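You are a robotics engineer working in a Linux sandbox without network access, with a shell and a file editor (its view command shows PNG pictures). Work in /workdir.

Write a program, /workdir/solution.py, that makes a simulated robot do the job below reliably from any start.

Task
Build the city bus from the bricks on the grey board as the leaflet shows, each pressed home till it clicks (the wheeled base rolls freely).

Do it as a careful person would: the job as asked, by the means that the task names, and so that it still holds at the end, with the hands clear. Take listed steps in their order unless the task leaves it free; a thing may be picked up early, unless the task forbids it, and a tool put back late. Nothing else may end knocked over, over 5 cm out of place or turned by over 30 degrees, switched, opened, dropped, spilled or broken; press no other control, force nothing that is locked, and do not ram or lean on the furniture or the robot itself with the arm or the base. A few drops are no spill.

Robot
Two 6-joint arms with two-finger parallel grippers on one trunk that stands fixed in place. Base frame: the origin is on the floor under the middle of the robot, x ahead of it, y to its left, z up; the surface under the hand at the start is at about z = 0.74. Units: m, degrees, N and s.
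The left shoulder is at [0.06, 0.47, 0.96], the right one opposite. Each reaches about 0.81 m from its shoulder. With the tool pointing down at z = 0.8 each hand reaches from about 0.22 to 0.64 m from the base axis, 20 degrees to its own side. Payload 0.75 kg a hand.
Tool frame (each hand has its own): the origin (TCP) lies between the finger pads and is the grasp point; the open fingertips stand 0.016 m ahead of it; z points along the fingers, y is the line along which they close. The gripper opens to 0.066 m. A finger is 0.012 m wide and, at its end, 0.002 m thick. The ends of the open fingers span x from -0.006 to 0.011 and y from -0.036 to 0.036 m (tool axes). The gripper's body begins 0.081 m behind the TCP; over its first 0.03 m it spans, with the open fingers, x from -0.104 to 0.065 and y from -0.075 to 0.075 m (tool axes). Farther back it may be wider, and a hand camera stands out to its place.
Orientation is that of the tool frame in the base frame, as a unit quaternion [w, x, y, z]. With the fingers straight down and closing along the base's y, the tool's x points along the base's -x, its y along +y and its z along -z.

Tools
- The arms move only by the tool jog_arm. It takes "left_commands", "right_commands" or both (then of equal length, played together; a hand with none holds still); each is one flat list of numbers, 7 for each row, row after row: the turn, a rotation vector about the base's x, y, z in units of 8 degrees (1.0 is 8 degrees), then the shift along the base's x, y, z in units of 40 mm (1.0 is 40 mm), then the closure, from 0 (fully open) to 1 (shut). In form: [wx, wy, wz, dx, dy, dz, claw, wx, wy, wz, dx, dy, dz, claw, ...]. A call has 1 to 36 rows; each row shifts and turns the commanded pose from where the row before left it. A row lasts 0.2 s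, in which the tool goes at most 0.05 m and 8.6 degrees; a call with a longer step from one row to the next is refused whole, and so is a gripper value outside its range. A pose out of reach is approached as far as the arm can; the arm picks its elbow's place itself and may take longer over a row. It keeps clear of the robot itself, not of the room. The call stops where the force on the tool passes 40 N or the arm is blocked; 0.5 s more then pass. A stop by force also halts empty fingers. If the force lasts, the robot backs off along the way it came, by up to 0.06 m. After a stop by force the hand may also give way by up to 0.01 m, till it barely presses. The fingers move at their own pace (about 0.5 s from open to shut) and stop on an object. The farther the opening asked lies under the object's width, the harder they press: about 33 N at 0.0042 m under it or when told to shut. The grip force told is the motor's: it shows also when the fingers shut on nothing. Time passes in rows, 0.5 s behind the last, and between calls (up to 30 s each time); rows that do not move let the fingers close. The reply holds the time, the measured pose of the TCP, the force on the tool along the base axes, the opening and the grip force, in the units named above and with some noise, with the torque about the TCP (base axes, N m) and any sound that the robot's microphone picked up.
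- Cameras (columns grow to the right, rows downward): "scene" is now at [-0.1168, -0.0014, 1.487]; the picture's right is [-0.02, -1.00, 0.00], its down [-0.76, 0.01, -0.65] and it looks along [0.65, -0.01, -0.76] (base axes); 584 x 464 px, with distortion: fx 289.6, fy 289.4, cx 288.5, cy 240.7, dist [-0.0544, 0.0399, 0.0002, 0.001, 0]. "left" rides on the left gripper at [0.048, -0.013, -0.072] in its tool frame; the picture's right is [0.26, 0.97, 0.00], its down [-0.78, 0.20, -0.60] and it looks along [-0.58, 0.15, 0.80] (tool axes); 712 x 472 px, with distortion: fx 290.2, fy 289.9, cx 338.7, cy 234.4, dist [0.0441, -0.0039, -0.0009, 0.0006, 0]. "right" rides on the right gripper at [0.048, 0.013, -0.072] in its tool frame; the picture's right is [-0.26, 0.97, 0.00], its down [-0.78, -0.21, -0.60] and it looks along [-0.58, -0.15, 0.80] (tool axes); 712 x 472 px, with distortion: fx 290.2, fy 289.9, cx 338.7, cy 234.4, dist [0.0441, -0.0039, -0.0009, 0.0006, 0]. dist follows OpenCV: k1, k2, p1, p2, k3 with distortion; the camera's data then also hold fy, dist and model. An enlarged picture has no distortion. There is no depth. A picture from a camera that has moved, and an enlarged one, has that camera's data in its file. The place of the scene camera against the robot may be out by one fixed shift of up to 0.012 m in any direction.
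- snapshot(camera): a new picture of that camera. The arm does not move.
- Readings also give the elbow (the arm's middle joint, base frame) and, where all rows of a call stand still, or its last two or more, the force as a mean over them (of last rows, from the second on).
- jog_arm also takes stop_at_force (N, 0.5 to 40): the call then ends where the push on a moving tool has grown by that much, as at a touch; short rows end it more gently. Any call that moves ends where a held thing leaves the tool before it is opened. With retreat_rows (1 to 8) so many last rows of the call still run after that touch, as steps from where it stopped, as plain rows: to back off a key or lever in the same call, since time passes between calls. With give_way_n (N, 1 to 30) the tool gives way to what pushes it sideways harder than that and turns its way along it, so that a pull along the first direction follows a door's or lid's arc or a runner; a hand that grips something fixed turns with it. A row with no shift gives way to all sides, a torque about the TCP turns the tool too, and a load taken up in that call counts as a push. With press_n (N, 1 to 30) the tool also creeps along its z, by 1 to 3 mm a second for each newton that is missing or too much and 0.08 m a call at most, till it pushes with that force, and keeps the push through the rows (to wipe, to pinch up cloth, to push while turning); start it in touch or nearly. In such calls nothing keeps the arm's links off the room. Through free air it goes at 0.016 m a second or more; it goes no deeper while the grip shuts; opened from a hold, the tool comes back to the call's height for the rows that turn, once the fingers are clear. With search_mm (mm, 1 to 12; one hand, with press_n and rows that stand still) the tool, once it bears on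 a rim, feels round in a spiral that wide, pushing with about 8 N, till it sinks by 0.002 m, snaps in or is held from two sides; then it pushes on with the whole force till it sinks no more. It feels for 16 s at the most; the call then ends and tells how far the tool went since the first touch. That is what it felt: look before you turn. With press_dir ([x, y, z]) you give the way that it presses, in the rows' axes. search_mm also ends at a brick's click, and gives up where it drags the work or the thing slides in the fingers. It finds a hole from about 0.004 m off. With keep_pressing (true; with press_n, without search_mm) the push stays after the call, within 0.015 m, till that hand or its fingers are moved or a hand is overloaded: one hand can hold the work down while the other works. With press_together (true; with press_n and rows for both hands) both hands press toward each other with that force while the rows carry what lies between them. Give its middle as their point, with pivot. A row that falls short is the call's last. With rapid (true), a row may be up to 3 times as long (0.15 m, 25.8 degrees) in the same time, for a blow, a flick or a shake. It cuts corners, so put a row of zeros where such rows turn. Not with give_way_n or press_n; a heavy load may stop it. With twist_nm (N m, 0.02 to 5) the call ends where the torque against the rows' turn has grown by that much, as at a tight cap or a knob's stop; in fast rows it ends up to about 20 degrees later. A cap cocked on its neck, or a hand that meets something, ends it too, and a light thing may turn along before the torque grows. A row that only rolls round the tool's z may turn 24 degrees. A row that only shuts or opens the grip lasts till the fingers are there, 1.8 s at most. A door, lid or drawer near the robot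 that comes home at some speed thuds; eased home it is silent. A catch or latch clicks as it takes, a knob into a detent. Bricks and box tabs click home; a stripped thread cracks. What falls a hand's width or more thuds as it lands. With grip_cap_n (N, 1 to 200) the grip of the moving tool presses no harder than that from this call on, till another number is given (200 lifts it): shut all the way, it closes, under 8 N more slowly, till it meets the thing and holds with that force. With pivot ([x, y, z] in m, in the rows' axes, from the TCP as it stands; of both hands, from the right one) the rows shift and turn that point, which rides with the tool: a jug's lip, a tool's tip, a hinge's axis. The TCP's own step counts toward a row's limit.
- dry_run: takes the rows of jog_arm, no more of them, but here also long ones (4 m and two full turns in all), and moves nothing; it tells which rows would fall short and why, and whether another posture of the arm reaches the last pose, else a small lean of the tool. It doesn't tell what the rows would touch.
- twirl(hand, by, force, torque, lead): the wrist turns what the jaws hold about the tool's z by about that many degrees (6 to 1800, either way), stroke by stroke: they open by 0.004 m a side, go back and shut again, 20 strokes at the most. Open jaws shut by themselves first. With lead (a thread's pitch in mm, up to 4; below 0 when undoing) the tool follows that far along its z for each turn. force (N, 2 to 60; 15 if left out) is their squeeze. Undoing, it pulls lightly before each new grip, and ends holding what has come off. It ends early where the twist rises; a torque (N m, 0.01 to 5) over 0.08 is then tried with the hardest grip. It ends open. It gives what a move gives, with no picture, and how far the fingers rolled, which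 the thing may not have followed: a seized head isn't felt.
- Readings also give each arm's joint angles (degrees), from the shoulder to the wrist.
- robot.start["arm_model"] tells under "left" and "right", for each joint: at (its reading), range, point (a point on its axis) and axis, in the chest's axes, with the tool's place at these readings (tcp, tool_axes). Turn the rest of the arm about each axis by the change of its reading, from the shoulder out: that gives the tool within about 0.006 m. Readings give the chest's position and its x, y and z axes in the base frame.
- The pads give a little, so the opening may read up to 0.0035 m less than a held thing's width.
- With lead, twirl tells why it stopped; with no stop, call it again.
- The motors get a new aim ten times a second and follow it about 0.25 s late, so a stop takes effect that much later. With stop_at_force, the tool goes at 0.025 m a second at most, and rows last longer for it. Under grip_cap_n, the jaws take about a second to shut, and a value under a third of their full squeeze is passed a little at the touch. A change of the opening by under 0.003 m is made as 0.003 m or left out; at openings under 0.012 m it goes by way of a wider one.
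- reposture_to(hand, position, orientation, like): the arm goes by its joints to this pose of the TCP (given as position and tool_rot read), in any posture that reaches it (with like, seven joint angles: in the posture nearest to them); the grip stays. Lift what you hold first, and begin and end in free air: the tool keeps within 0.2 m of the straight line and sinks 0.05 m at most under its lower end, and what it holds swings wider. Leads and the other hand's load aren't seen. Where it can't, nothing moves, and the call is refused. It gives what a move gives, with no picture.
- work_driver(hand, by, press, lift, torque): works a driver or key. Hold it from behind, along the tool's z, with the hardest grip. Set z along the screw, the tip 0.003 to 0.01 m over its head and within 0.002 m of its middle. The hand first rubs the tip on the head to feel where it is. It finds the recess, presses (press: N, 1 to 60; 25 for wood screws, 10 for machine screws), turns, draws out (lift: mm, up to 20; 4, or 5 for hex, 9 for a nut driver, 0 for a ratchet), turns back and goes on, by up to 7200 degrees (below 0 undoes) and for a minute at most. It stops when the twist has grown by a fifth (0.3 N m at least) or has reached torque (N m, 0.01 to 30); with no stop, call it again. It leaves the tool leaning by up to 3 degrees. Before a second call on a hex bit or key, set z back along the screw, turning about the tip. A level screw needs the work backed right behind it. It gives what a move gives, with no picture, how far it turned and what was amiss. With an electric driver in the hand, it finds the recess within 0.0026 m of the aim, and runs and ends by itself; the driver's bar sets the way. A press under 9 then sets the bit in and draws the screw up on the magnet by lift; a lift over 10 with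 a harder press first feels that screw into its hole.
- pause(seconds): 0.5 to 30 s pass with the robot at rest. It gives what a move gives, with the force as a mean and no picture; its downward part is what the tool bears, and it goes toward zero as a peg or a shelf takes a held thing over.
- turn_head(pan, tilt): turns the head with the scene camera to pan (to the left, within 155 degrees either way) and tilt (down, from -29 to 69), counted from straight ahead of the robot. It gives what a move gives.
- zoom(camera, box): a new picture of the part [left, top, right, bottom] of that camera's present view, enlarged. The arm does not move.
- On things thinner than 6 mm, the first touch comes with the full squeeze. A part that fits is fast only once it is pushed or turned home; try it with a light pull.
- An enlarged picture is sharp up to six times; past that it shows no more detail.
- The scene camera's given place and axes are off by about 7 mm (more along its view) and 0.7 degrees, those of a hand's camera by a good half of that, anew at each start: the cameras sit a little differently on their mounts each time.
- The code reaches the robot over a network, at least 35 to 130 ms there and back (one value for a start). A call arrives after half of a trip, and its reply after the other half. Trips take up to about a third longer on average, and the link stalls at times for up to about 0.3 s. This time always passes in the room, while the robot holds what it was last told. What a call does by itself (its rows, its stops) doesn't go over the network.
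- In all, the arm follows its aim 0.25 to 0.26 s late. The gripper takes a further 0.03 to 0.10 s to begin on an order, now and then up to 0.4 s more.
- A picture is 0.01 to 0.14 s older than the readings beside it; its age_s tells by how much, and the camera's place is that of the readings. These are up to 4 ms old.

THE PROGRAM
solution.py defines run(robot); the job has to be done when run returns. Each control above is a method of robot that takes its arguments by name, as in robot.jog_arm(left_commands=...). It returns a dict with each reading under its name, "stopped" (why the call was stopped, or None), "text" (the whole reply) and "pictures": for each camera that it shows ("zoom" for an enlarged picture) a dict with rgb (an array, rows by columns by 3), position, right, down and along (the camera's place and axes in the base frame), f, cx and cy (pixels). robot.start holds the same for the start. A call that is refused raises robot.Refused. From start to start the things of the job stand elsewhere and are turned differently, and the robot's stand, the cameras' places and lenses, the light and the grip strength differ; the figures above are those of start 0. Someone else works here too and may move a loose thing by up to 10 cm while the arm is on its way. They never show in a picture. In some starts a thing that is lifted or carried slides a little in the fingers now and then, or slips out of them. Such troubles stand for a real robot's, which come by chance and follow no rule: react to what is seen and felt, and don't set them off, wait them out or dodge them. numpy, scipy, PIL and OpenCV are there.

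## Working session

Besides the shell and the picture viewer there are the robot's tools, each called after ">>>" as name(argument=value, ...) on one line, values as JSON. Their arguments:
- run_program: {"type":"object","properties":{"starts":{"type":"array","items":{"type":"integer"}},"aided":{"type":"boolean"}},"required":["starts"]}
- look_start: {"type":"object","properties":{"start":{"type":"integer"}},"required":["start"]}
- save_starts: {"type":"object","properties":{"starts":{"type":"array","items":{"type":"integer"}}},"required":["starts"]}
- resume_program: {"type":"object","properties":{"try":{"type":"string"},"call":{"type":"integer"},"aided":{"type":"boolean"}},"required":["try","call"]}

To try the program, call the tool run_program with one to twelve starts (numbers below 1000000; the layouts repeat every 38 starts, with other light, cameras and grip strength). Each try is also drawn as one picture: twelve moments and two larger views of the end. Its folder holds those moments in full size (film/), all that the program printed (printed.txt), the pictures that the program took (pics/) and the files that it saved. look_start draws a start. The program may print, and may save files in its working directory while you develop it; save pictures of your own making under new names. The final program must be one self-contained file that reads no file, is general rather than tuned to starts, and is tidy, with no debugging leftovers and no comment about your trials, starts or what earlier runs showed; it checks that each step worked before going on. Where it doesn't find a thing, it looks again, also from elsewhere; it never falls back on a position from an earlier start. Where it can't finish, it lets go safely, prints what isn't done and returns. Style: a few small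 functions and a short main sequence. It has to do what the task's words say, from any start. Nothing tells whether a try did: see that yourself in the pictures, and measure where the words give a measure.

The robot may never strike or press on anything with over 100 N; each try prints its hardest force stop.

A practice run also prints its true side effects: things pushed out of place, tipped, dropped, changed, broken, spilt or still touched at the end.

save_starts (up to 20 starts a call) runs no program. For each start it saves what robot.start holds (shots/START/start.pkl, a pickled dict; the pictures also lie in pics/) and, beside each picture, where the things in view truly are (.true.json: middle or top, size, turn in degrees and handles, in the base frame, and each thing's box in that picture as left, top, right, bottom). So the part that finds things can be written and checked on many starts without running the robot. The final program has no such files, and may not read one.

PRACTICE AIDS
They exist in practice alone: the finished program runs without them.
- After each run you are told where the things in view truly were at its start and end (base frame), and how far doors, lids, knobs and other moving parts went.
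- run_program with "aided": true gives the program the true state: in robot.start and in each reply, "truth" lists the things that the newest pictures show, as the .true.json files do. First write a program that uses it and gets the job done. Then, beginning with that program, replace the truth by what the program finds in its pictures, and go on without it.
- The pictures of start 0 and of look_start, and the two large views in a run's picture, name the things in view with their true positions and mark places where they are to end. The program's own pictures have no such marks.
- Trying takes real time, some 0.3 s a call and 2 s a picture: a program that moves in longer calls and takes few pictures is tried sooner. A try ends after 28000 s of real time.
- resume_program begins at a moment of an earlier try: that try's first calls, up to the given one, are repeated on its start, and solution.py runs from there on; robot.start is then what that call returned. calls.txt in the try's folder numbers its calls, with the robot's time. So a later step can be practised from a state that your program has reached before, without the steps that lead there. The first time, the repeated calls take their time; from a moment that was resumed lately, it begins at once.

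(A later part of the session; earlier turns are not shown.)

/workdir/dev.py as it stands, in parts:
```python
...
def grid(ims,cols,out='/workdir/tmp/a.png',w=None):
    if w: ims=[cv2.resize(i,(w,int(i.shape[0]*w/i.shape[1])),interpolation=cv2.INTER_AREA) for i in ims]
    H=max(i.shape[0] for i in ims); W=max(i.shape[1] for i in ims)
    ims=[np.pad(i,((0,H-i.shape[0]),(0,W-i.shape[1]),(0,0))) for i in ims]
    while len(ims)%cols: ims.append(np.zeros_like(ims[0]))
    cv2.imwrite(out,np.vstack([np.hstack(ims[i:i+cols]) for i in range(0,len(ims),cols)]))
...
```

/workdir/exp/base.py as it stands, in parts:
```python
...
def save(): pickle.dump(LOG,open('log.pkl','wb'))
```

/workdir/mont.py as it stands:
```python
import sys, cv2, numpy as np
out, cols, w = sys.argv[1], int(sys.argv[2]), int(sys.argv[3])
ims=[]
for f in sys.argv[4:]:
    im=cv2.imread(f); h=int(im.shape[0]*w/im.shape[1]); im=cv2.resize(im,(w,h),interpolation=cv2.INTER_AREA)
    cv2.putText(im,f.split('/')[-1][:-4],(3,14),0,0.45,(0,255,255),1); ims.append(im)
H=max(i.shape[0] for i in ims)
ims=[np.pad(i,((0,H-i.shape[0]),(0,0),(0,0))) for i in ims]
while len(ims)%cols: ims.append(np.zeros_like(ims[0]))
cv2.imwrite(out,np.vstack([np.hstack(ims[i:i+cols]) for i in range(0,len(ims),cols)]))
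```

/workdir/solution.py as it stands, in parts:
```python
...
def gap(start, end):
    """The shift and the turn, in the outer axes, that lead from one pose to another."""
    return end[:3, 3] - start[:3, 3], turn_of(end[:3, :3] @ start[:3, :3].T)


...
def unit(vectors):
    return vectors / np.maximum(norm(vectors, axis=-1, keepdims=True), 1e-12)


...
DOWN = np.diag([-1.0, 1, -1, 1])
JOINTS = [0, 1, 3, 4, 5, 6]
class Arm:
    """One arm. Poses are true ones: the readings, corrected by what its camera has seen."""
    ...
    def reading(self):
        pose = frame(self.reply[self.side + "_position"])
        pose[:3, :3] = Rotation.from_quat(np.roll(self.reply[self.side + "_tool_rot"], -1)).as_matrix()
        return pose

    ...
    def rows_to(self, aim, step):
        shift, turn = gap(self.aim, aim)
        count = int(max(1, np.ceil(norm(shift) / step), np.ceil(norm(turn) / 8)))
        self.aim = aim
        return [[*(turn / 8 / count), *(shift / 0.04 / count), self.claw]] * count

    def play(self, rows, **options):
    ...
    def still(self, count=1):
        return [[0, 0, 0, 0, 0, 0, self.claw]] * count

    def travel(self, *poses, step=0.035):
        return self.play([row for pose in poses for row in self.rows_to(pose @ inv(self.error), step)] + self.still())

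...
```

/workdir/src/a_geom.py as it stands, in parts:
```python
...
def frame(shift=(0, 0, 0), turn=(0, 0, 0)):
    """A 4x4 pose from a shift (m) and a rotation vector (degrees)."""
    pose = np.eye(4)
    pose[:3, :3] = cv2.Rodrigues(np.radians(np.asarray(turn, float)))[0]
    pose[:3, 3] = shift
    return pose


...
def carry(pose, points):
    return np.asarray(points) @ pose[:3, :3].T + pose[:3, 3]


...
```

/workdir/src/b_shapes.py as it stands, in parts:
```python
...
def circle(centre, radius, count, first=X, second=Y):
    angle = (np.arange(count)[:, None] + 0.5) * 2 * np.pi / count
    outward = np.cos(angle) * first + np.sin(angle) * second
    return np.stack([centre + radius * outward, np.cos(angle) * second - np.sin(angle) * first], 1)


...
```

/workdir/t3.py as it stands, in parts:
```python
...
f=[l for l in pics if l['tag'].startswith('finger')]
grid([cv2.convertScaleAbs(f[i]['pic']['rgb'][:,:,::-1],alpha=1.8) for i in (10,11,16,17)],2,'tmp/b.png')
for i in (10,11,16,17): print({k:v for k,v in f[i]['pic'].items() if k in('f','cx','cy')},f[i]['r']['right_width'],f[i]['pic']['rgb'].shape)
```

View /workdir/tmp/a.png

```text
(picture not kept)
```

```bash
cd /workdir && python mont.py tmp/a.png 3 500 runs/002_start0/pics/00[1-6]_zoom.png; cat > tmp/lay.py <<'E'
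exec(open('dev.py').read())
ims=[]
for s in range(20):
    th=json.load(open(f'shots/{s}/pics/000_scene.true.json'))['things']
    for h in('left','right'):
        for t in json.load(open(f'shots/{s}/pics/000_{h}.true.json'))['things']:
            if not any(t['centre']==u['centre'] for u in th): th.append(t)
    im=np.full((300,480,3),255,np.uint8)
    px=lambda p:(int(240-p[1]*400),int(300-(p[0]-0.05)*400))
    th=[t for t in th if 'size' in t]; th.sort(key=lambda t:-t['size'][0])
    for t in th:
        T=frame(t['centre'],(0,0,t['yaw'])); a,b=t['size'][0]/2,t['size'][1]/2
        col={'bla':(0,0,0),'blu':(255,0,0),'red':(0,0,255),'yel':(0,200,255),'whi':(200,100,200),'bui':(200,200,200)}.get(t['name'][:3],(0,160,0))
        cv2.fillConvexPoly(im,np.int32([px(p) for p in carry(T,[(a,b,0),(a,-b,0),(-a,-b,0),(-a,b,0)])]),col)
    for y in(-.47,.47):
        for r in (.25,.45,.595): cv2.circle(im,px((.06,y)),int(r*400),(0,150,0),1)
    cv2.putText(im,f'{s} n={len(th)}',(5,20),0,.6,(0,0,0),1); cv2.rectangle(im,(0,0),(479,299),(0,0,0)); ims.append(im)
grid(ims,4,'tmp/b.png')
E
python tmp/lay.py
```

```text
(no output)
```

View /workdir/tmp/a.png

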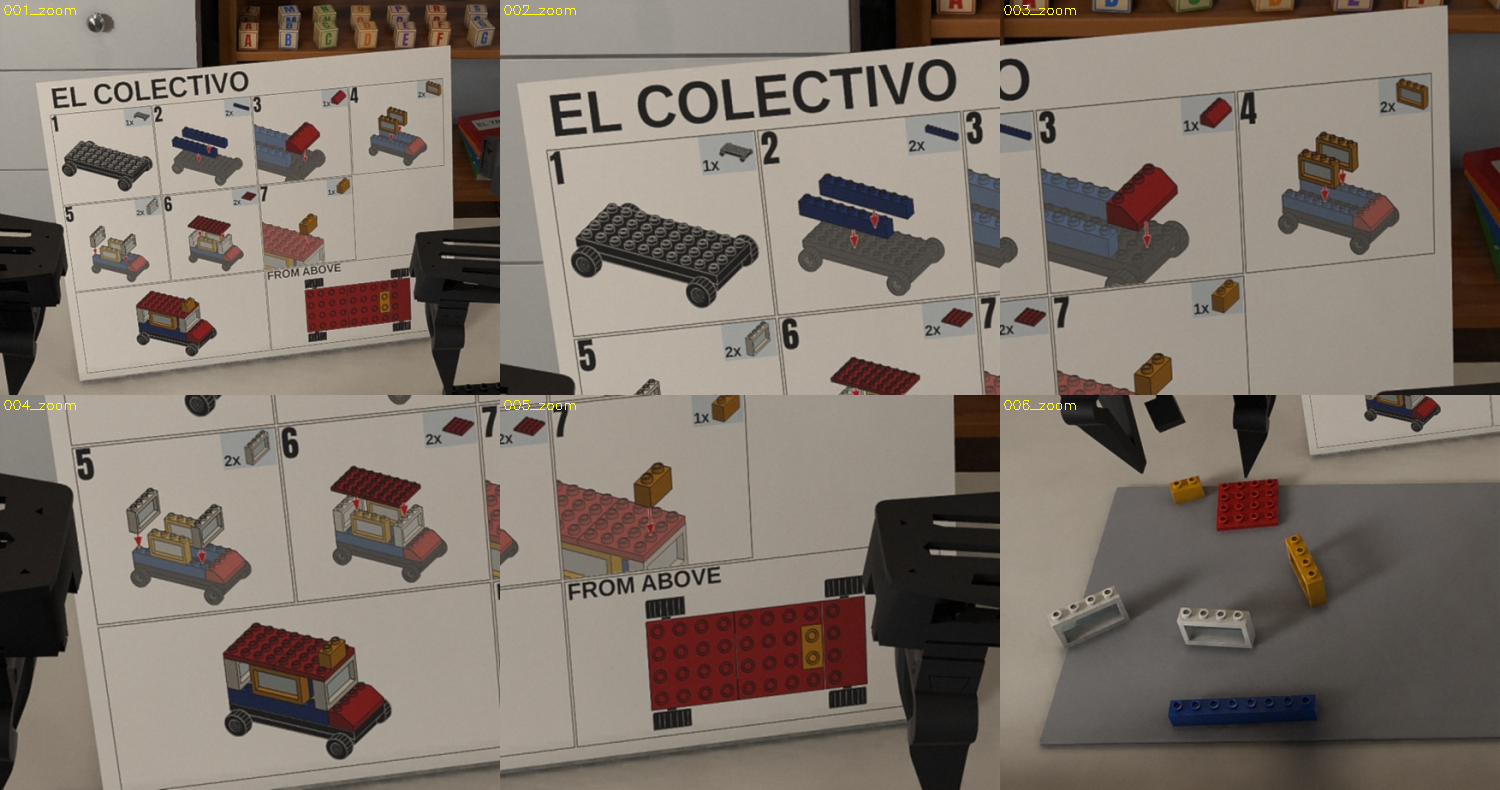

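View /workdir/tmp/b.png

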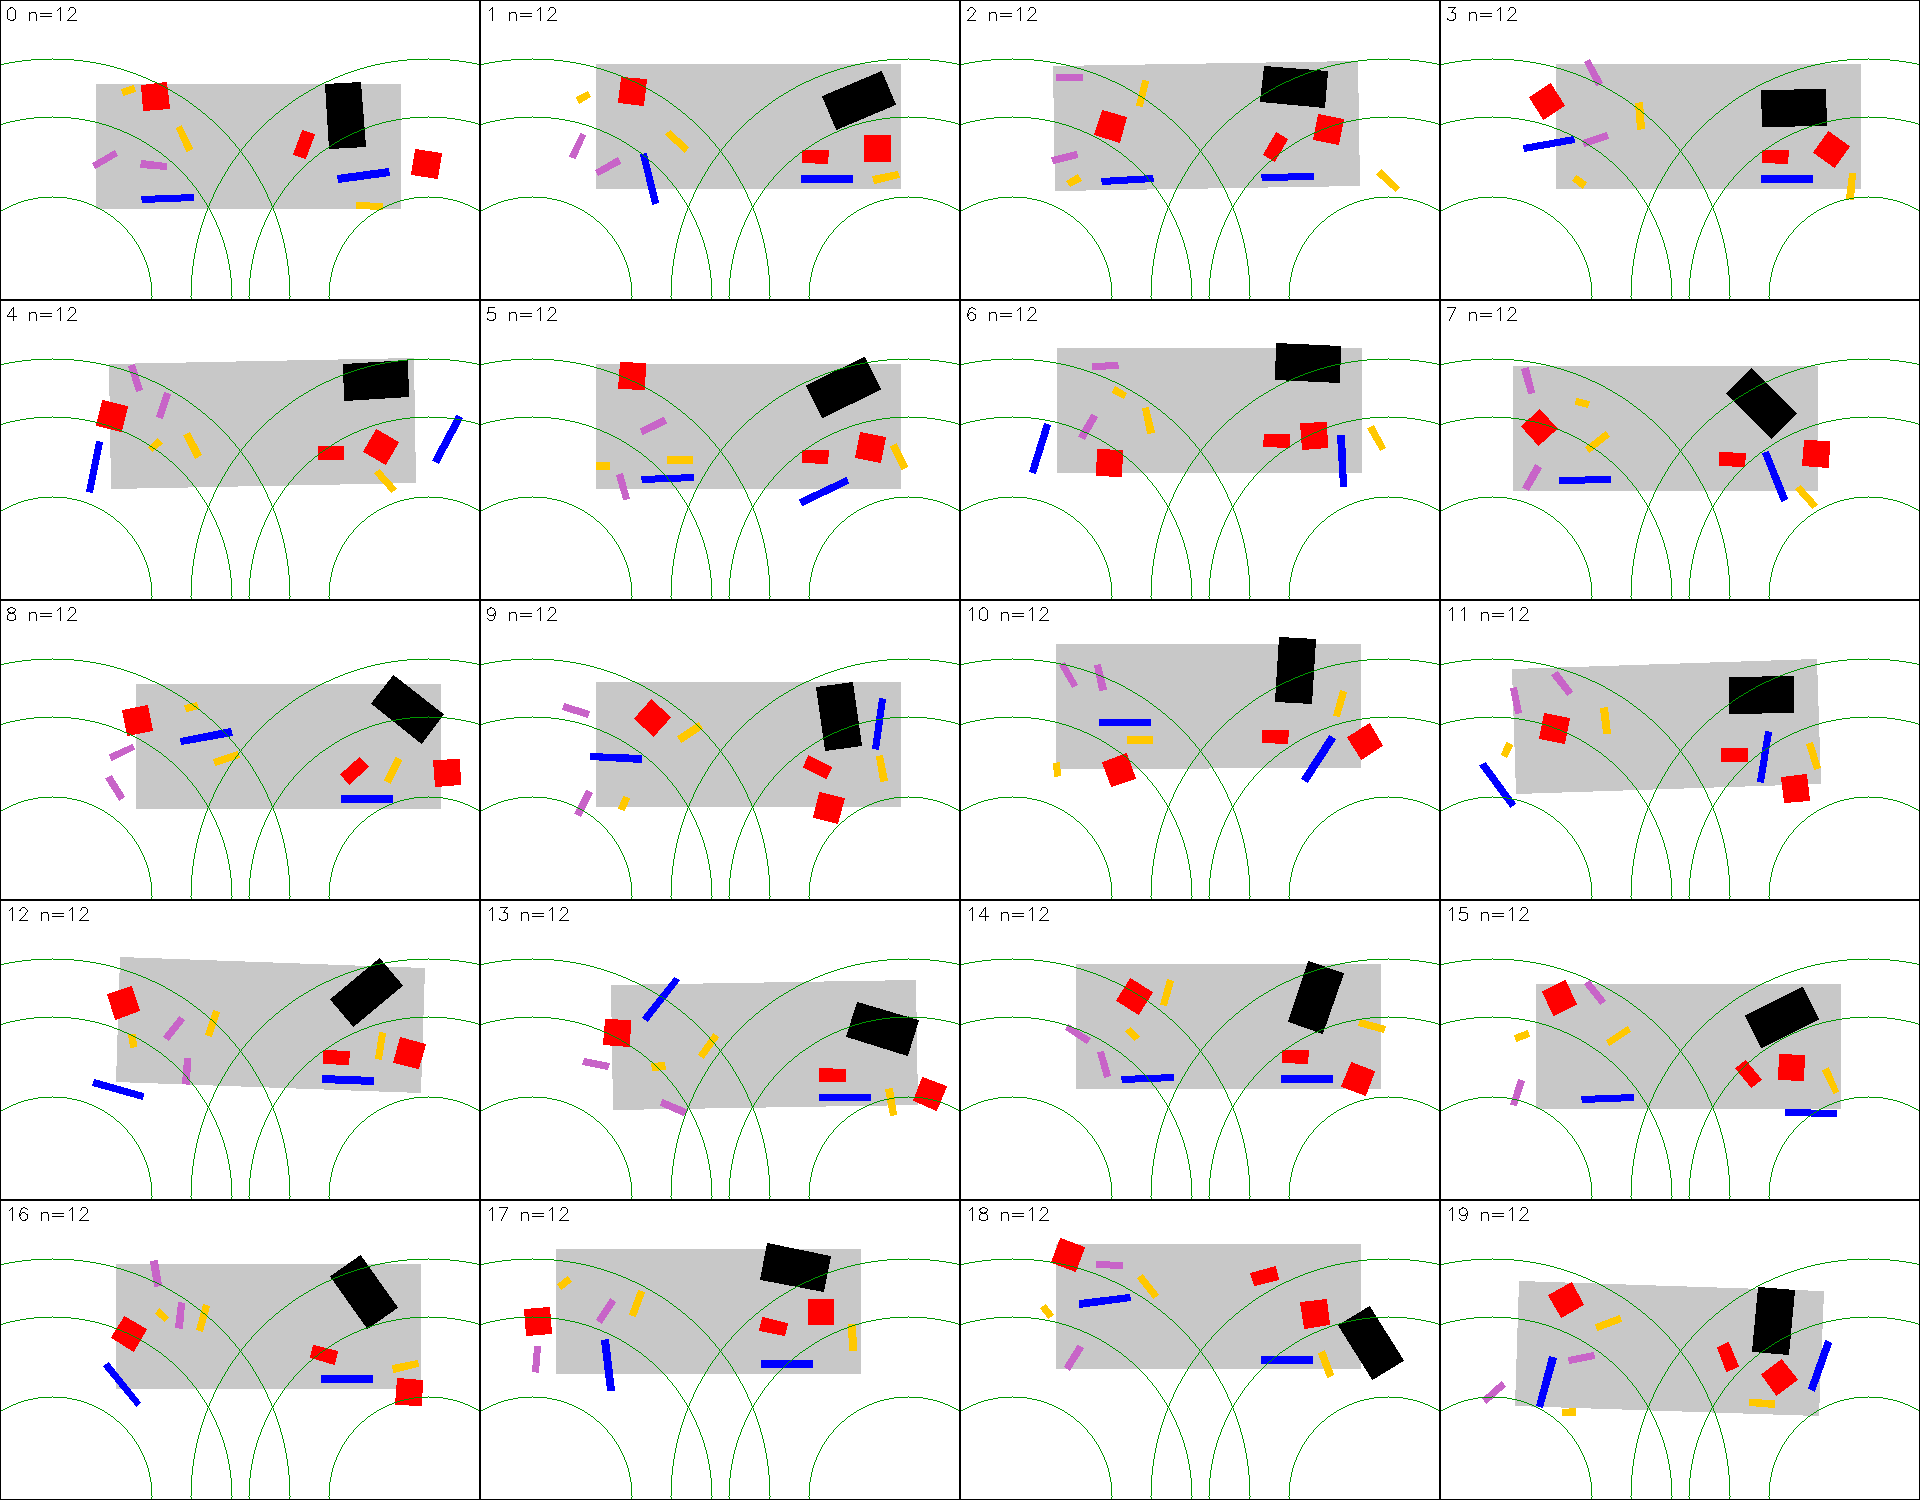

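```bash
cd /workdir && python - <<'E'
import pickle,numpy as np
np.set_printoptions(precision=3,suppress=True,linewidth=200)
st=pickle.load(open('shots/0/start.pkl','rb'))
print(st.keys())
for h in ('right','left'):
  for k,v in st['arm_model'][h].items(): print(h,k,np.array(v).tolist())
for s in range(0,20,3):
    st=pickle.load(open(f'shots/{s}/start.pkl','rb')); p=st['pictures']['scene']; print(s,st['chest position'],st['head pan, tilt'],st['left_position'],st['right_position'],p['position'],p['rgb'].shape,p['f'])
E
cat > exp/e6.py <<'E'
class Kin:
    def __init__(s,m,chest):
        k=[0,1,3,4,5,6]; s.at=np.array(m['at'])[k]; s.pt=np.array(m['point'])[k]+chest; s.ax=unit(np.array(m['axis'])[k]); s.rng=np.array(m['range'])[k]
        s.T=frame(np.array(m['tcp'])+chest); s.T[:3,:3]=Rotation.from_matrix(np.array(m['tool_axes']).T).as_matrix()
    def fk(s,q):
        T=np.eye(4); P=[];A=[]
        for p,a,d in zip(s.pt,s.ax,q-s.at):
            P.append(carry(T,p)); A.append(T[:3,:3]@a); T=T@frame(p,a*d)@frame(-p)
        T=T@s.T; A=np.array(A)
        return T,np.vstack([np.cross(A,T[:3,3]-np.array(P)).T,A.T])
    def ik(s,T,q):
        q=np.array(q,float)
        for i in range(10):
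            F,J=s.fk(q); d,w=gap(F,T); q+=np.degrees(np.linalg.solve(J,np.r_[d,np.radians(w)]))
        return q
def run(robot):
    a=Arm(robot,'right'); K=Kin(robot.start['arm_model']['right'],np.array(robot.start['chest position']))
    a.travel(frame((0.42,-0.14,0.88))@DOWN)
    q=np.array(a.reply['right_joint angles'])[JOINTS]; qc=K.ik(a.aim,q); out=[]
    d=np.array([0.04,0.15,0.15,0.15,0.15,0.15])
    for sgn in [1]*18+[0]*3+[-1]*32+[0]*3+[1]*26:
        qc=qc+sgn*d; a.play(a.rows_to(K.fk(qc)[0],0.04)+(a.still(5) if sgn==0 else []))
        q=np.array(a.reply['right_joint angles'])[JOINTS]; out.append((qc,K.ik(a.reading(),q),q))
    np.save('ramp.npy',np.array(out))
E
cat src/*.py exp/dbg.py exp/e6.py > solution.py
```

```text
dict_keys(['stopped', 'text', 't', 'left_position', 'left_tool_rot', 'left_wrist_force', 'left_moment', 'left_width', 'left_finger_force', 'left_joint angles', 'left_elbow', 'right_position', 'right_tool_rot', 'right_wrist_force', 'right_moment', 'right_width', 'right_finger_force', 'right_joint angles', 'right_elbow', 'chest position', 'chest axes', 'head pan, tilt', 'pictures', 'arm_model'])
right at [41.64, 11.33, 0.0, 84.91, -0.04, 84.71, 41.4]
right range [[-175.0, 175.0], [-104.0, 70.0], [0.0, 0.0], [2.0, 178.0], [-175.0, 175.0], [-105.0, 126.0], [-175.0, 175.0]]
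right point [[0.06, -0.47, -0.0481], [0.06, -0.47, 0.0], [0.06, -0.47, 0.0], [0.1477, -0.392, 0.2825], [0.2962, -0.2599, 0.2607], [0.3705, -0.1939, 0.2499], [0.3693, -0.1951, 0.1452]]
right axis [[0.0, 0.0, 1.0], [-0.6645, 0.7473, 0.0], [0.0, 0.0, 0.0], [-0.6645, 0.7473, 0.0], [0.7429, 0.6606, -0.1086], [-0.6645, 0.7472, -0.0007], [-0.0119, -0.0115, -0.9999]]
right slides [False, False, False, False, False, False, False]
right tcp [0.3682, -0.1962, 0.0502]
right tool_axes [[-0.9999, -0.0034, 0.0111], [-0.0036, 0.9999, -0.0115], [-0.0111, -0.0115, -0.9999]]
left at [50.36, 7.74, 0.0, 78.28, 0.0, 94.81, 50.09]
left range [[-175.0, 175.0], [-104.0, 70.0], [0.0, 0.0], [2.0, 178.0], [-175.0, 175.0], [-105.0, 126.0], [-175.0, 175.0]]
left point [[0.06, 0.47, -0.048], [0.06, 0.47, 0.0], [0.06, 0.47, 0.0], [0.1234, 0.3935, 0.2893], [0.2507, 0.2398, 0.3031], [0.3143, 0.163, 0.3101], [0.3133, 0.1642, 0.2054]]
left axis [[0.0, 0.0, -1.0], [0.7701, 0.6379, 0.0], [0.0, 0.0, 0.0], [0.7701, 0.6379, 0.0], [-0.6364, 0.7682, -0.0695], [0.7701, 0.6379, 0.0], [0.0093, -0.0111, 0.9999]]
left slides [False, False, False, False, False, False, False]
left tcp [0.3125, 0.1652, 0.1104]
left tool_axes [[-1.0, 0.0039, 0.0085], [0.004, 0.9999, 0.0111], [-0.0085, 0.0111, -0.9999]]
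0 [-0.0001, -0.0, 0.9601] [-0.9, 49.8] [0.3125, 0.1654, 1.0703] [0.3681, -0.1961, 1.0102] [-0.117 -0.001  1.487] (464, 584, 3) 289.6
3 [-0.0001, -0.0, 0.96] [-5.0, 55.7] [0.3257, 0.1372, 1.0585] [0.3333, -0.115, 1.0377] [-0.125 -0.007  1.478] (464, 584, 3) 315.6
6 [0.0001, -0.0, 0.9599] [8.2, 52.6] [0.2702, 0.1032, 1.0782] [0.3316, -0.1177, 1.0108] [-0.121  0.012  1.483] (464, 584, 3) 240.6
9 [0.0003, -0.0001, 0.9601] [-8.1, 52.3] [0.2661, 0.1126, 1.0841] [0.3306, -0.1219, 1.0259] [-0.121 -0.012  1.483] (464, 584, 3) 310.1
12 [-0.0, 0.0002, 0.9599] [1.0, 46.4] [0.3265, 0.1337, 1.0317] [0.2624, -0.1213, 1.0835] [-0.113  0.002  1.492] (464, 584, 3) 244.3
15 [-0.0, 0.0002, 0.96] [-2.3, 50.7] [0.3213, 0.1468, 1.021] [0.3803, -0.1692, 0.9743] [-0.118 -0.004  1.486] (464, 584, 3) 250.8
18 [0.0001, -0.0, 0.9599] [-0.8, 47.6] [0.3624, 0.2078, 1.0383] [0.3906, -0.1442, 0.9727] [-0.114 -0.001  1.49 ] (464, 584, 3) 249.9
```

>>> run_program(starts=[0,9,3], aided=true)

```text
start 0: the program ran to its end; ended at 75 s after 83 calls; force stops 0; side effects: none; picture: runs/008_start0/film.png
truly, at the start (base frame, m): black wheeled base middle [0.511, -0.263, 0.764], turned -176.0 degrees; blue one-by-eight brick middle [0.361, -0.309, 0.758], turned 98.0 degrees; blue one-by-eight brick middle [0.304, 0.181, 0.758], turned -88.0 degrees; red two-by-four sloped brick middle [0.439, -0.16, 0.758], turned 71.0 degrees; yellow one-by-four window frame middle [0.285, -0.324, 0.767], turned 88.0 degrees; yellow one-by-four window frame middle [0.454, 0.139, 0.767], turned -155.0 degrees; white one-by-four window frame middle [0.387, 0.216, 0.767], turned -95.0 degrees; white one-by-four window frame middle [0.401, 0.338, 0.767], turned -59.0 degrees; red four-by-four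 building plate middle [0.558, 0.212, 0.751], turned 6.0 degrees; red four-by-four building plate middle [0.39, -0.466, 0.745], turned -99.0 degrees; yellow one-by-two brick middle [0.574, 0.278, 0.758], turned 110.0 degrees; toy wheel middle [0.443, -0.228, 0.76], turned to 0.0 degrees (shut 0.0, open 360.0); toy wheel middle [0.449, -0.308, 0.76], turned to 0.0 degrees (shut 0.0, open 360.0); toy wheel middle [0.573, -0.218, 0.76], turned to 0.0 degrees (shut 0.0, open 360.0); building board middle [0.435, -0.02, 0.743], turned -90.0 degrees; toy wheel middle [0.579, -0.298, 0.76], turned to 0.0 degrees (shut 0.0, open 360.0)
truly, at the end (base frame, m): black wheeled base middle [0.511, -0.263, 0.764], turned -176.0 degrees; blue one-by-eight brick middle [0.361, -0.309, 0.758], turned 98.0 degrees; blue one-by-eight brick middle [0.304, 0.181, 0.758], turned -88.0 degrees; red two-by-four sloped brick middle [0.439, -0.16, 0.758], turned 71.0 degrees; yellow one-by-four window frame middle [0.285, -0.324, 0.767], turned 88.0 degrees; yellow one-by-four window frame middle [0.454, 0.139, 0.767], turned -155.0 degrees; white one-by-four window frame middle [0.387, 0.216, 0.767], turned -95.0 degrees; white one-by-four window frame middle [0.401, 0.338, 0.767], turned -59.0 degrees; red four-by-four building plate middle [0.558, 0.212, 0.751], turned 6.0 degrees; red four-by-four building plate middle [0.39, -0.466, 0.745], turned -99.0 degrees; yellow one-by-two brick middle [0.574, 0.278, 0.758], turned 110.0 degrees; toy wheel middle [0.443, -0.228, 0.76], turned to 0.0 degrees (shut 0.0, open 360.0); building board middle [0.435, -0.02, 0.743], turned -90.0 degrees; toy wheel middle [0.449, -0.308, 0.76], turned to 0.0 degrees (shut 0.0, open 360.0); toy wheel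 middle [0.573, -0.218, 0.76], turned to 0.0 degrees (shut 0.0, open 360.0); toy wheel middle [0.579, -0.298, 0.76], turned to 0.0 degrees (shut 0.0, open 360.0)
truly, parts that move: toy wheel turns from 0 (shut) to 360 (open) degrees: 0 at the start, 0 to 0 on the way, 0 at the end; toy wheel turns from 0 (shut) to 360 (open) degrees: 0 at the start, 0 to 0 on the way, 0 at the end; toy wheel turns from 0 (shut) to 360 (open) degrees: 0 at the start, 0 to 0 on the way, 0 at the end; toy wheel turns from 0 (shut) to 360 (open) degrees: 0 at the start, 0 to 0 on the way, 0 at the end

start 9: the program ran to its end; ended at 73 s after 83 calls; force stops 0; side effects: none; picture: runs/008_start9/film.png
truly, at the start (base frame, m): black wheeled base middle [0.508, -0.297, 0.764], turned -172.0 degrees; blue one-by-eight brick middle [0.49, -0.397, 0.758], turned -8.0 degrees; blue one-by-eight brick middle [0.406, 0.26, 0.758], turned -93.0 degrees; red two-by-four sloped brick middle [0.382, -0.244, 0.758], turned 154.0 degrees; yellow one-by-four window frame middle [0.378, -0.404, 0.767], turned 11.0 degrees; yellow one-by-four window frame middle [0.469, 0.075, 0.767], turned -57.0 degrees; white one-by-four window frame middle [0.523, 0.36, 0.761], turned -109.0 degrees; white one-by-four window frame middle [0.292, 0.341, 0.761], turned -27.0 degrees; red four-by-four building plate middle [0.505, 0.168, 0.751], turned 138.0 degrees; red four-by-four building plate middle [0.28, -0.272, 0.751], turned 75.0 degrees; yellow one-by-two brick middle [0.291, 0.24, 0.758], turned 157.0 degrees; building board middle [0.439, -0.07, 0.743], turned -90.0 degrees; toy wheel middle [0.438, -0.267, 0.76], turned to -0.0 degrees (shut 0.0, open 360.0);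 toy wheel middle [0.449, -0.347, 0.76], turned to -0.0 degrees (shut 0.0, open 360.0); toy wheel middle [0.566, -0.248, 0.76], turned to -0.0 degrees (shut 0.0, open 360.0); toy wheel middle [0.578, -0.328, 0.76], turned to -0.0 degrees (shut 0.0, open 360.0)
truly, at the end (base frame, m): black wheeled base middle [0.508, -0.297, 0.764], turned -172.0 degrees; blue one-by-eight brick middle [0.49, -0.397, 0.758], turned -8.0 degrees; blue one-by-eight brick middle [0.406, 0.26, 0.758], turned -93.0 degrees; red two-by-four sloped brick middle [0.382, -0.244, 0.758], turned 154.0 degrees; yellow one-by-four window frame middle [0.378, -0.404, 0.767], turned 11.0 degrees; yellow one-by-four window frame middle [0.469, 0.075, 0.767], turned -57.0 degrees; white one-by-four window frame middle [0.523, 0.36, 0.761], turned -109.0 degrees; white one-by-four window frame middle [0.292, 0.341, 0.761], turned -27.0 degrees; red four-by-four building plate middle [0.505, 0.168, 0.751], turned 138.0 degrees; red four-by-four building plate middle [0.28, -0.272, 0.751], turned 75.0 degrees; yellow one-by-two brick middle [0.291, 0.24, 0.758], turned 157.0 degrees; building board middle [0.439, -0.07, 0.743], turned -90.0 degrees; toy wheel middle [0.438, -0.267, 0.76], turned to -0.0 degrees (shut 0.0, open 360.0); toy wheel middle [0.566, -0.248, 0.76], turned to -0.0 degrees (shut 0.0, open 360.0); toy wheel middle [0.449, -0.347, 0.76], turned to -0.0 degrees (shut 0.0, open 360.0); toy wheel middle [0.578, -0.328, 0.76], turned to -0.0 degrees (shut 0.0, open 360.0)
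truly, parts that move: toy wheel turns from 0 (shut) to 360 (open) degrees: -0 at the start, -0 to -0 on the way, -0 at the end; toy wheel turns from 0 (shut) to 360 (open) degrees: -0 at the start, -0 to -0 on the way, -0 at the end; toy wheel turns from 0 (shut) to 360 (open) degrees: -0 at the start, -0 to -0 on the way, -0 at the end; toy wheel turns from 0 (shut) to 360 (open) degrees: -0 at the start, -0 to -0 on the way, -0 at the end

start 3: the program ran to its end; ended at 75 s after 83 calls; force stops 0; side effects: none; picture: runs/008_start3/film.png
truly, at the start (base frame, m): black wheeled base middle [0.531, -0.285, 0.764], turned -89.0 degrees; blue one-by-eight brick middle [0.353, -0.268, 0.758], turned -90.0 degrees; blue one-by-eight brick middle [0.44, 0.328, 0.756], turned 100.0 degrees; red two-by-four sloped brick middle [0.408, -0.238, 0.758], turned 179.0 degrees; yellow one-by-four window frame middle [0.334, -0.428, 0.767], turned 175.0 degrees; yellow one-by-four window frame middle [0.51, 0.1, 0.767], turned 5.0 degrees; white one-by-four window frame middle [0.619, 0.217, 0.767], turned -151.0 degrees; white one-by-four window frame middle [0.451, 0.211, 0.767], turned -70.0 degrees; red four-by-four building plate middle [0.546, 0.333, 0.749], turned 33.0 degrees; red four-by-four building plate middle [0.426, -0.379, 0.751], turned 55.0 degrees; yellow one-by-two brick middle [0.346, 0.251, 0.758], turned -127.0 degrees; building board middle [0.485, -0.07, 0.743], turned -90.0 degrees; toy wheel middle [0.49, -0.22, 0.76], turned to 0.0 degrees (shut 0.0, open 360.0); toy wheel middle [0.57, -0.219, 0.76], turned to 0.0 degrees (shut 0.0, open 360.0); toy wheel middle [0.492, -0.35, 0.76], turned to 0.0 degrees (shut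 0.0, open 360.0)
truly, at the end (base frame, m): black wheeled base middle [0.531, -0.285, 0.764], turned -89.0 degrees; blue one-by-eight brick middle [0.353, -0.268, 0.758], turned -90.0 degrees; blue one-by-eight brick middle [0.44, 0.328, 0.756], turned 100.0 degrees; red two-by-four sloped brick middle [0.408, -0.238, 0.758], turned 179.0 degrees; yellow one-by-four window frame middle [0.334, -0.428, 0.767], turned 175.0 degrees; yellow one-by-four window frame middle [0.51, 0.1, 0.767], turned 5.0 degrees; white one-by-four window frame middle [0.619, 0.217, 0.767], turned -151.0 degrees; white one-by-four window frame middle [0.451, 0.211, 0.767], turned -70.0 degrees; red four-by-four building plate middle [0.546, 0.333, 0.749], turned 33.0 degrees; red four-by-four building plate middle [0.426, -0.379, 0.751], turned 55.0 degrees; yellow one-by-two brick middle [0.346, 0.251, 0.758], turned -127.0 degrees; toy wheel middle [0.49, -0.22, 0.76], turned to 0.0 degrees (shut 0.0, open 360.0); building board middle [0.485, -0.07, 0.743], turned -90.0 degrees; toy wheel middle [0.57, -0.219, 0.76], turned to 0.0 degrees (shut 0.0, open 360.0); toy wheel middle [0.492, -0.35, 0.76], turned to 0.0 degrees (shut 0.0, open 360.0); city bus leaflet middle [0.839, -0.15, 0.873], turned -84.0 degrees
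truly, parts that move: toy wheel turns from 0 (shut) to 360 (open) degrees: 0 at the start, 0 to 0 on the way, 0 at the end; toy wheel turns from 0 (shut) to 360 (open) degrees: 0 at the start, 0 to 0 on the way, 0 at the end; toy wheel turns from 0 (shut) to 360 (open) degrees: 0 at the start, 0 to 0 on the way, 0 at the end
```

```bash
cd /workdir && python - <<'E'
import numpy as np
try:
    import matplotlib; matplotlib.use('Agg'); import matplotlib.pyplot as plt
    f,ax=plt.subplots(3,6,figsize=(18,9))
    for i,s in enumerate((0,9,3)):
        a=np.load(f'runs/008_start{s}/ramp.npy')
        for j in range(6):
            o=a[0,0,j]; ax[i,j].plot(a[:,0,j]-o); ax[i,j].plot(a[:,1,j]-o,'.-'); ax[i,j].grid()
    plt.tight_layout(); plt.savefig('tmp/a.png',dpi=90)
except ImportError:
    import cv2
    rows=[]
    for s in (0,9,3):
        a=np.load(f'runs/008_start{s}/ramp.npy'); r=[]
        for j in range(6):
            im=np.full((300,270,3),255,np.uint8); o=a[0,0,j]; k=160 if j==0 else 35
            for g in range(-4,5): cv2.line(im,(0,int(150-g*k*(0.25 if j==0 else 1))),(270,int(150-g*k*(0.25 if j==0 else 1))),(225,225,225))
            for c,col in((0,(255,0,0)),(1,(0,0,255))):
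                for i,v in enumerate(a[:,c,j]-o): cv2.circle(im,(5+i*3,int(150-v*k)),1,col,-1)
            cv2.rectangle(im,(0,0),(269,299),(0,0,0)); r.append(im)
        rows.append(np.hstack(r))
    cv2.imwrite('tmp/a.png',np.vstack(rows)); print('cv')
E
```

```text
cv
```

View /workdir/tmp/a.png

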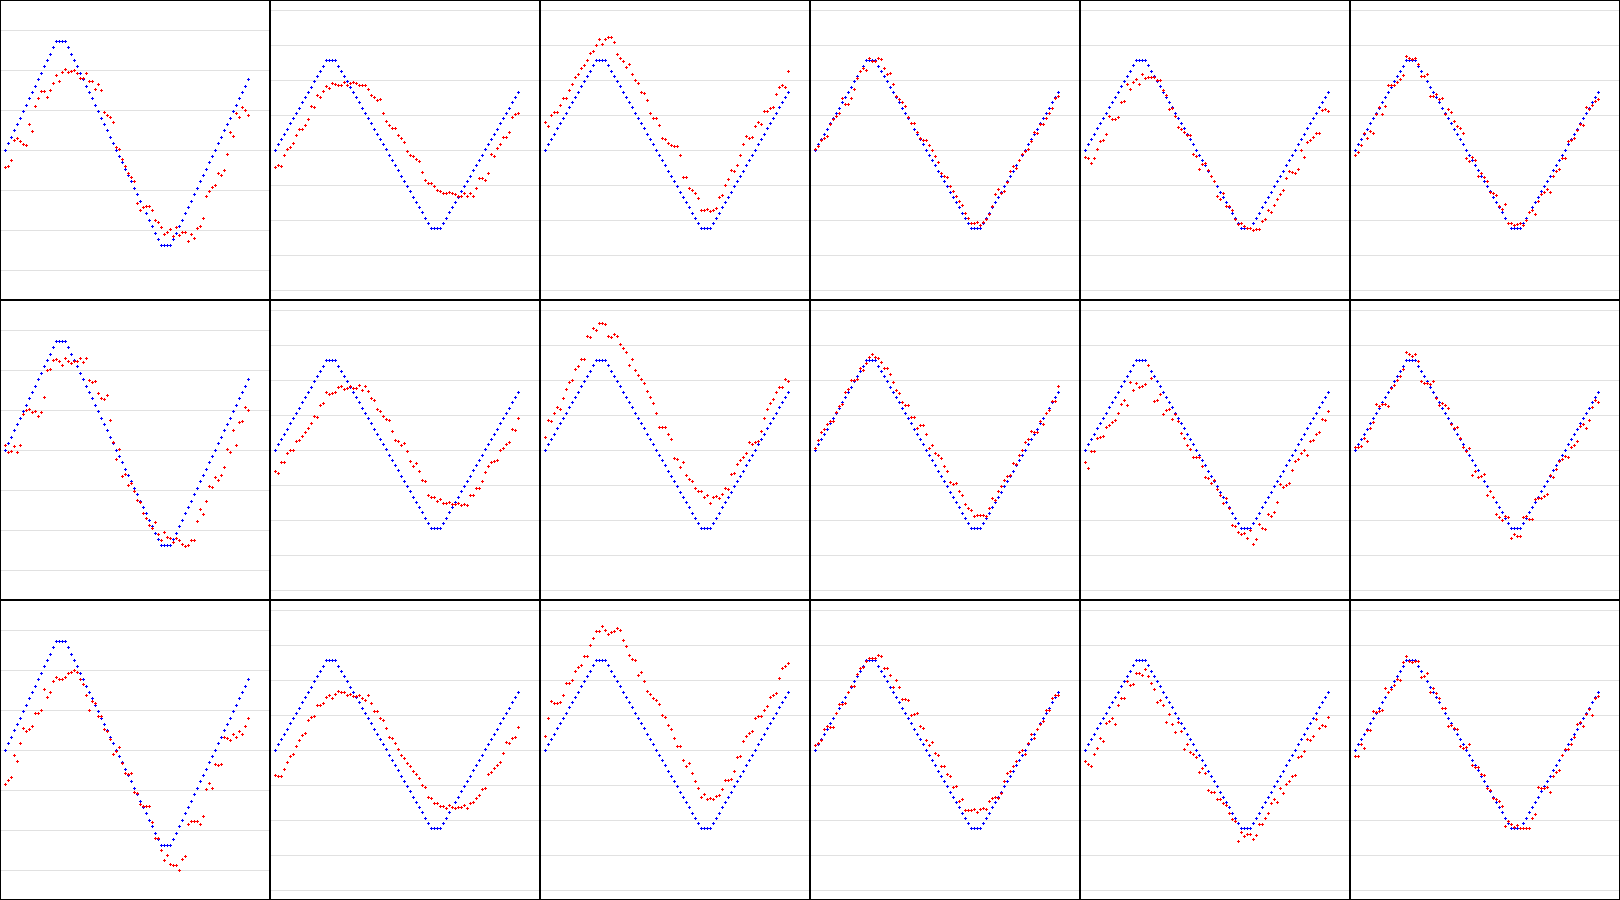

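```bash
cd /workdir && python - <<'E'
import numpy as np
np.set_printoptions(precision=2,suppress=True,linewidth=250)
for s in (0,9,3):
    a=np.load(f'runs/008_start{s}/ramp.npy')
    print(s)
    for j in (0,1,2,4): print(j,' '.join('%d'%round(v*100) for v in np.diff(a[:,1,j])))
    for sl in (slice(2,18),slice(33,53),slice(68,82)): e=a[sl,1]-a[sl,0]; print(e.mean(0),e.std(0))
E
```

```text
0
0 1 4 13 1 -2 -2 0 13 -4 16 5 4 0 -4 5 4 5 -4 5 2 -2 1 1 -2 -3 0 3 -5 0 -5 3 -4 -14 -2 -1 -3 -16 -2 -6 -4 -4 -3 -3 -14 -4 2 0 0 -2 -6 -1 -3 -4 1 2 -4 6 -5 2 0 -5 4 -2 6 2 5 14 3 3 1 8 -1 3 10 14 -2 14 -2 6 -2 -3
1 7 -3 32 16 6 11 22 17 0 11 18 37 -2 33 -4 16 14 -4 13 -3 -2 1 8 -8 5 2 0 -8 2 -2 -9 -19 -4 -11 3 -38 -24 -11 -8 0 -19 -11 -10 -27 -11 -1 -11 -5 -31 -22 -10 0 -9 -10 -4 -5 0 3 -3 -2 -7 3 8 -10 9 -8 22 30 0 -6 18 57 -8 25 9 21 0 14 43 10 1
2 -11 32 11 -1 21 18 1 22 18 22 7 18 6 17 18 7 17 17 -16 14 7 -1 -15 -34 -12 -7 -17 9 -30 -17 -8 -26 -2 -20 -38 -14 -1 -18 -38 -4 -10 -8 0 -2 -24 -64 -1 -29 -7 -10 -12 -36 -1 3 -5 4 5 32 4 31 17 25 -3 17 28 31 23 -7 4 32 11 -6 37 -1 9 2 39 19 5 -4 45
4 -3 -12 14 26 22 3 18 51 -8 -1 6 42 4 49 -14 17 9 -12 26 -11 4 1 -1 -8 0 -28 -15 -41 4 -22 -33 -4 -10 -10 2 -54 -6 -37 13 3 -20 -15 -14 -45 -8 16 -37 0 -12 -26 -13 3 -7 -8 0 -6 4 -1 25 5 24 -3 19 18 14 10 36 19 -3 -2 11 55 -20 41 7 10 10 1 66 3 -5
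[-0.17 -0.69  0.51 -0.13 -0.53 -0.13] [0.06 0.08 0.07 0.12 0.14 0.17]
[ 0.05  1.06  0.79  0.18 -0.06  0.1 ] [0.05 0.14 0.17 0.07 0.14 0.16]
[-0.17 -0.61  0.52 -0.08 -0.5  -0.09] [0.06 0.13 0.12 0.07 0.16 0.12]
9
0 -4 0 3 -3 4 20 2 1 -2 1 -4 3 9 17 1 5 1 -1 -3 4 -2 -1 2 0 1 -2 2 -13 -2 1 -7 -3 0 2 -15 -14 -10 6 -17 1 -7 2 -5 -5 -1 -7 -3 -4 -2 3 -8 -4 5 -3 -1 -3 3 -1 -3 -1 0 3 0 12 8 -3 9 9 -1 6 -2 3 5 11 -2 14 -10 15 0 9 -2
1 -5 31 1 26 10 -1 24 4 12 11 11 14 20 -3 35 4 32 -6 4 3 15 1 -8 2 7 -7 0 9 -14 11 -14 -22 -4 -26 -8 -12 -10 -2 -33 -23 -5 -9 4 -23 -28 -14 8 -21 -27 -3 -41 -3 -2 -10 4 -9 -1 3 -6 1 3 -6 2 -2 26 2 18 3 18 26 16 12 4 2 29 7 12 4 38 -3 34
2 47 -4 24 19 -7 31 25 22 4 32 10 19 1 65 -3 26 -3 18 0 -1 -37 -3 9 -5 -24 -10 -11 -37 16 -31 -15 -10 -13 -21 -19 -16 -29 -40 1 -1 -18 -17 -54 -3 -21 13 -38 -11 -6 -19 -7 0 -18 6 -25 18 3 -4 11 17 -4 44 3 24 12 9 9 33 -5 5 3 29 36 26 16 13 21 14 -2 23 -4
4 -17 47 0 37 5 2 25 7 8 7 20 24 12 -14 65 -22 20 -11 4 5 55 -38 -67 3 17 -57 12 4 -28 12 -19 -34 -15 -20 -13 -20 -2 1 -24 -33 -2 -15 8 -24 -17 -24 13 -27 -49 -3 -18 -6 3 -12 21 -40 14 43 -11 -2 43 -5 12 28 51 -9 6 6 37 26 6 17 8 -12 38 4 17 6 37 -4 28
[-0.12 -0.92  0.73  0.04 -0.52 -0.1 ] [0.07 0.14 0.19 0.1  0.14 0.17]
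[ 0.01  0.9   0.96  0.41 -0.18 -0.07] [0.07 0.11 0.18 0.1  0.13 0.18]
[-0.19 -0.79  0.43  0.05 -0.55 -0.22] [0.04 0.1  0.15 0.12 0.12 0.12]
3
0 3 2 14 -3 11 9 -2 1 2 8 0 2 13 -5 3 7 3 -1 0 2 2 0 1 -1 -4 -3 -7 -10 5 -1 -8 0 -8 -1 -5 -9 2 2 -10 -6 -1 1 -12 -1 -7 -1 0 0 -10 -10 0 -7 -6 3 -5 -1 0 -3 7 2 20 2 0 0 -1 5 17 3 -3 15 -1 1 17 0 -1 3 -1 4 -2 5 5
1 -3 -1 21 21 17 4 23 18 14 6 35 8 5 31 -2 6 18 4 -7 10 9 -3 0 -7 2 -5 1 2 -10 -4 13 -23 -21 -1 -19 -8 -20 -26 -4 -15 -18 -15 -8 -16 -6 -16 -9 -11 -20 -7 -29 -1 -14 0 -10 2 -5 9 -8 -1 1 1 4 -7 14 2 13 7 18 1 42 4 11 10 8 25 30 -2 14 2 31
2 51 49 -4 1 2 21 34 0 10 25 11 5 26 0 32 20 18 3 14 -12 -12 5 2 10 -5 -30 -17 -26 -12 -3 -42 7 -25 -28 -8 -12 -5 -13 -31 -5 -22 -12 -27 -22 -1 -38 -19 8 -28 -22 -20 -25 7 -13 1 -2 10 3 15 25 1 2 22 41 2 44 13 10 6 36 6 1 16 12 27 4 5 44 27 7 7
4 -8 -7 34 19 30 -9 50 6 8 -16 52 20 0 51 -14 5 29 2 -7 18 -21 -18 -19 -35 5 -14 -48 23 -28 -25 30 -26 -52 13 -22 -5 -9 -43 11 -14 -49 -7 2 -20 -1 -13 -5 -24 -17 -6 -57 25 -9 5 1 -16 11 31 2 17 15 30 9 -8 41 -13 23 9 16 3 51 4 13 35 -3 11 47 -26 8 -2 26
[-0.2  -0.96  0.74 -0.03 -0.47 -0.06] [0.04 0.08 0.12 0.1  0.16 0.17]
[ 0.    0.69  1.22  0.38 -0.3   0.03] [0.04 0.1  0.15 0.1  0.15 0.13]
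[-0.17 -1.    0.76  0.02 -0.54 -0.09] [0.06 0.08 0.11 0.11 0.17 0.12]
```

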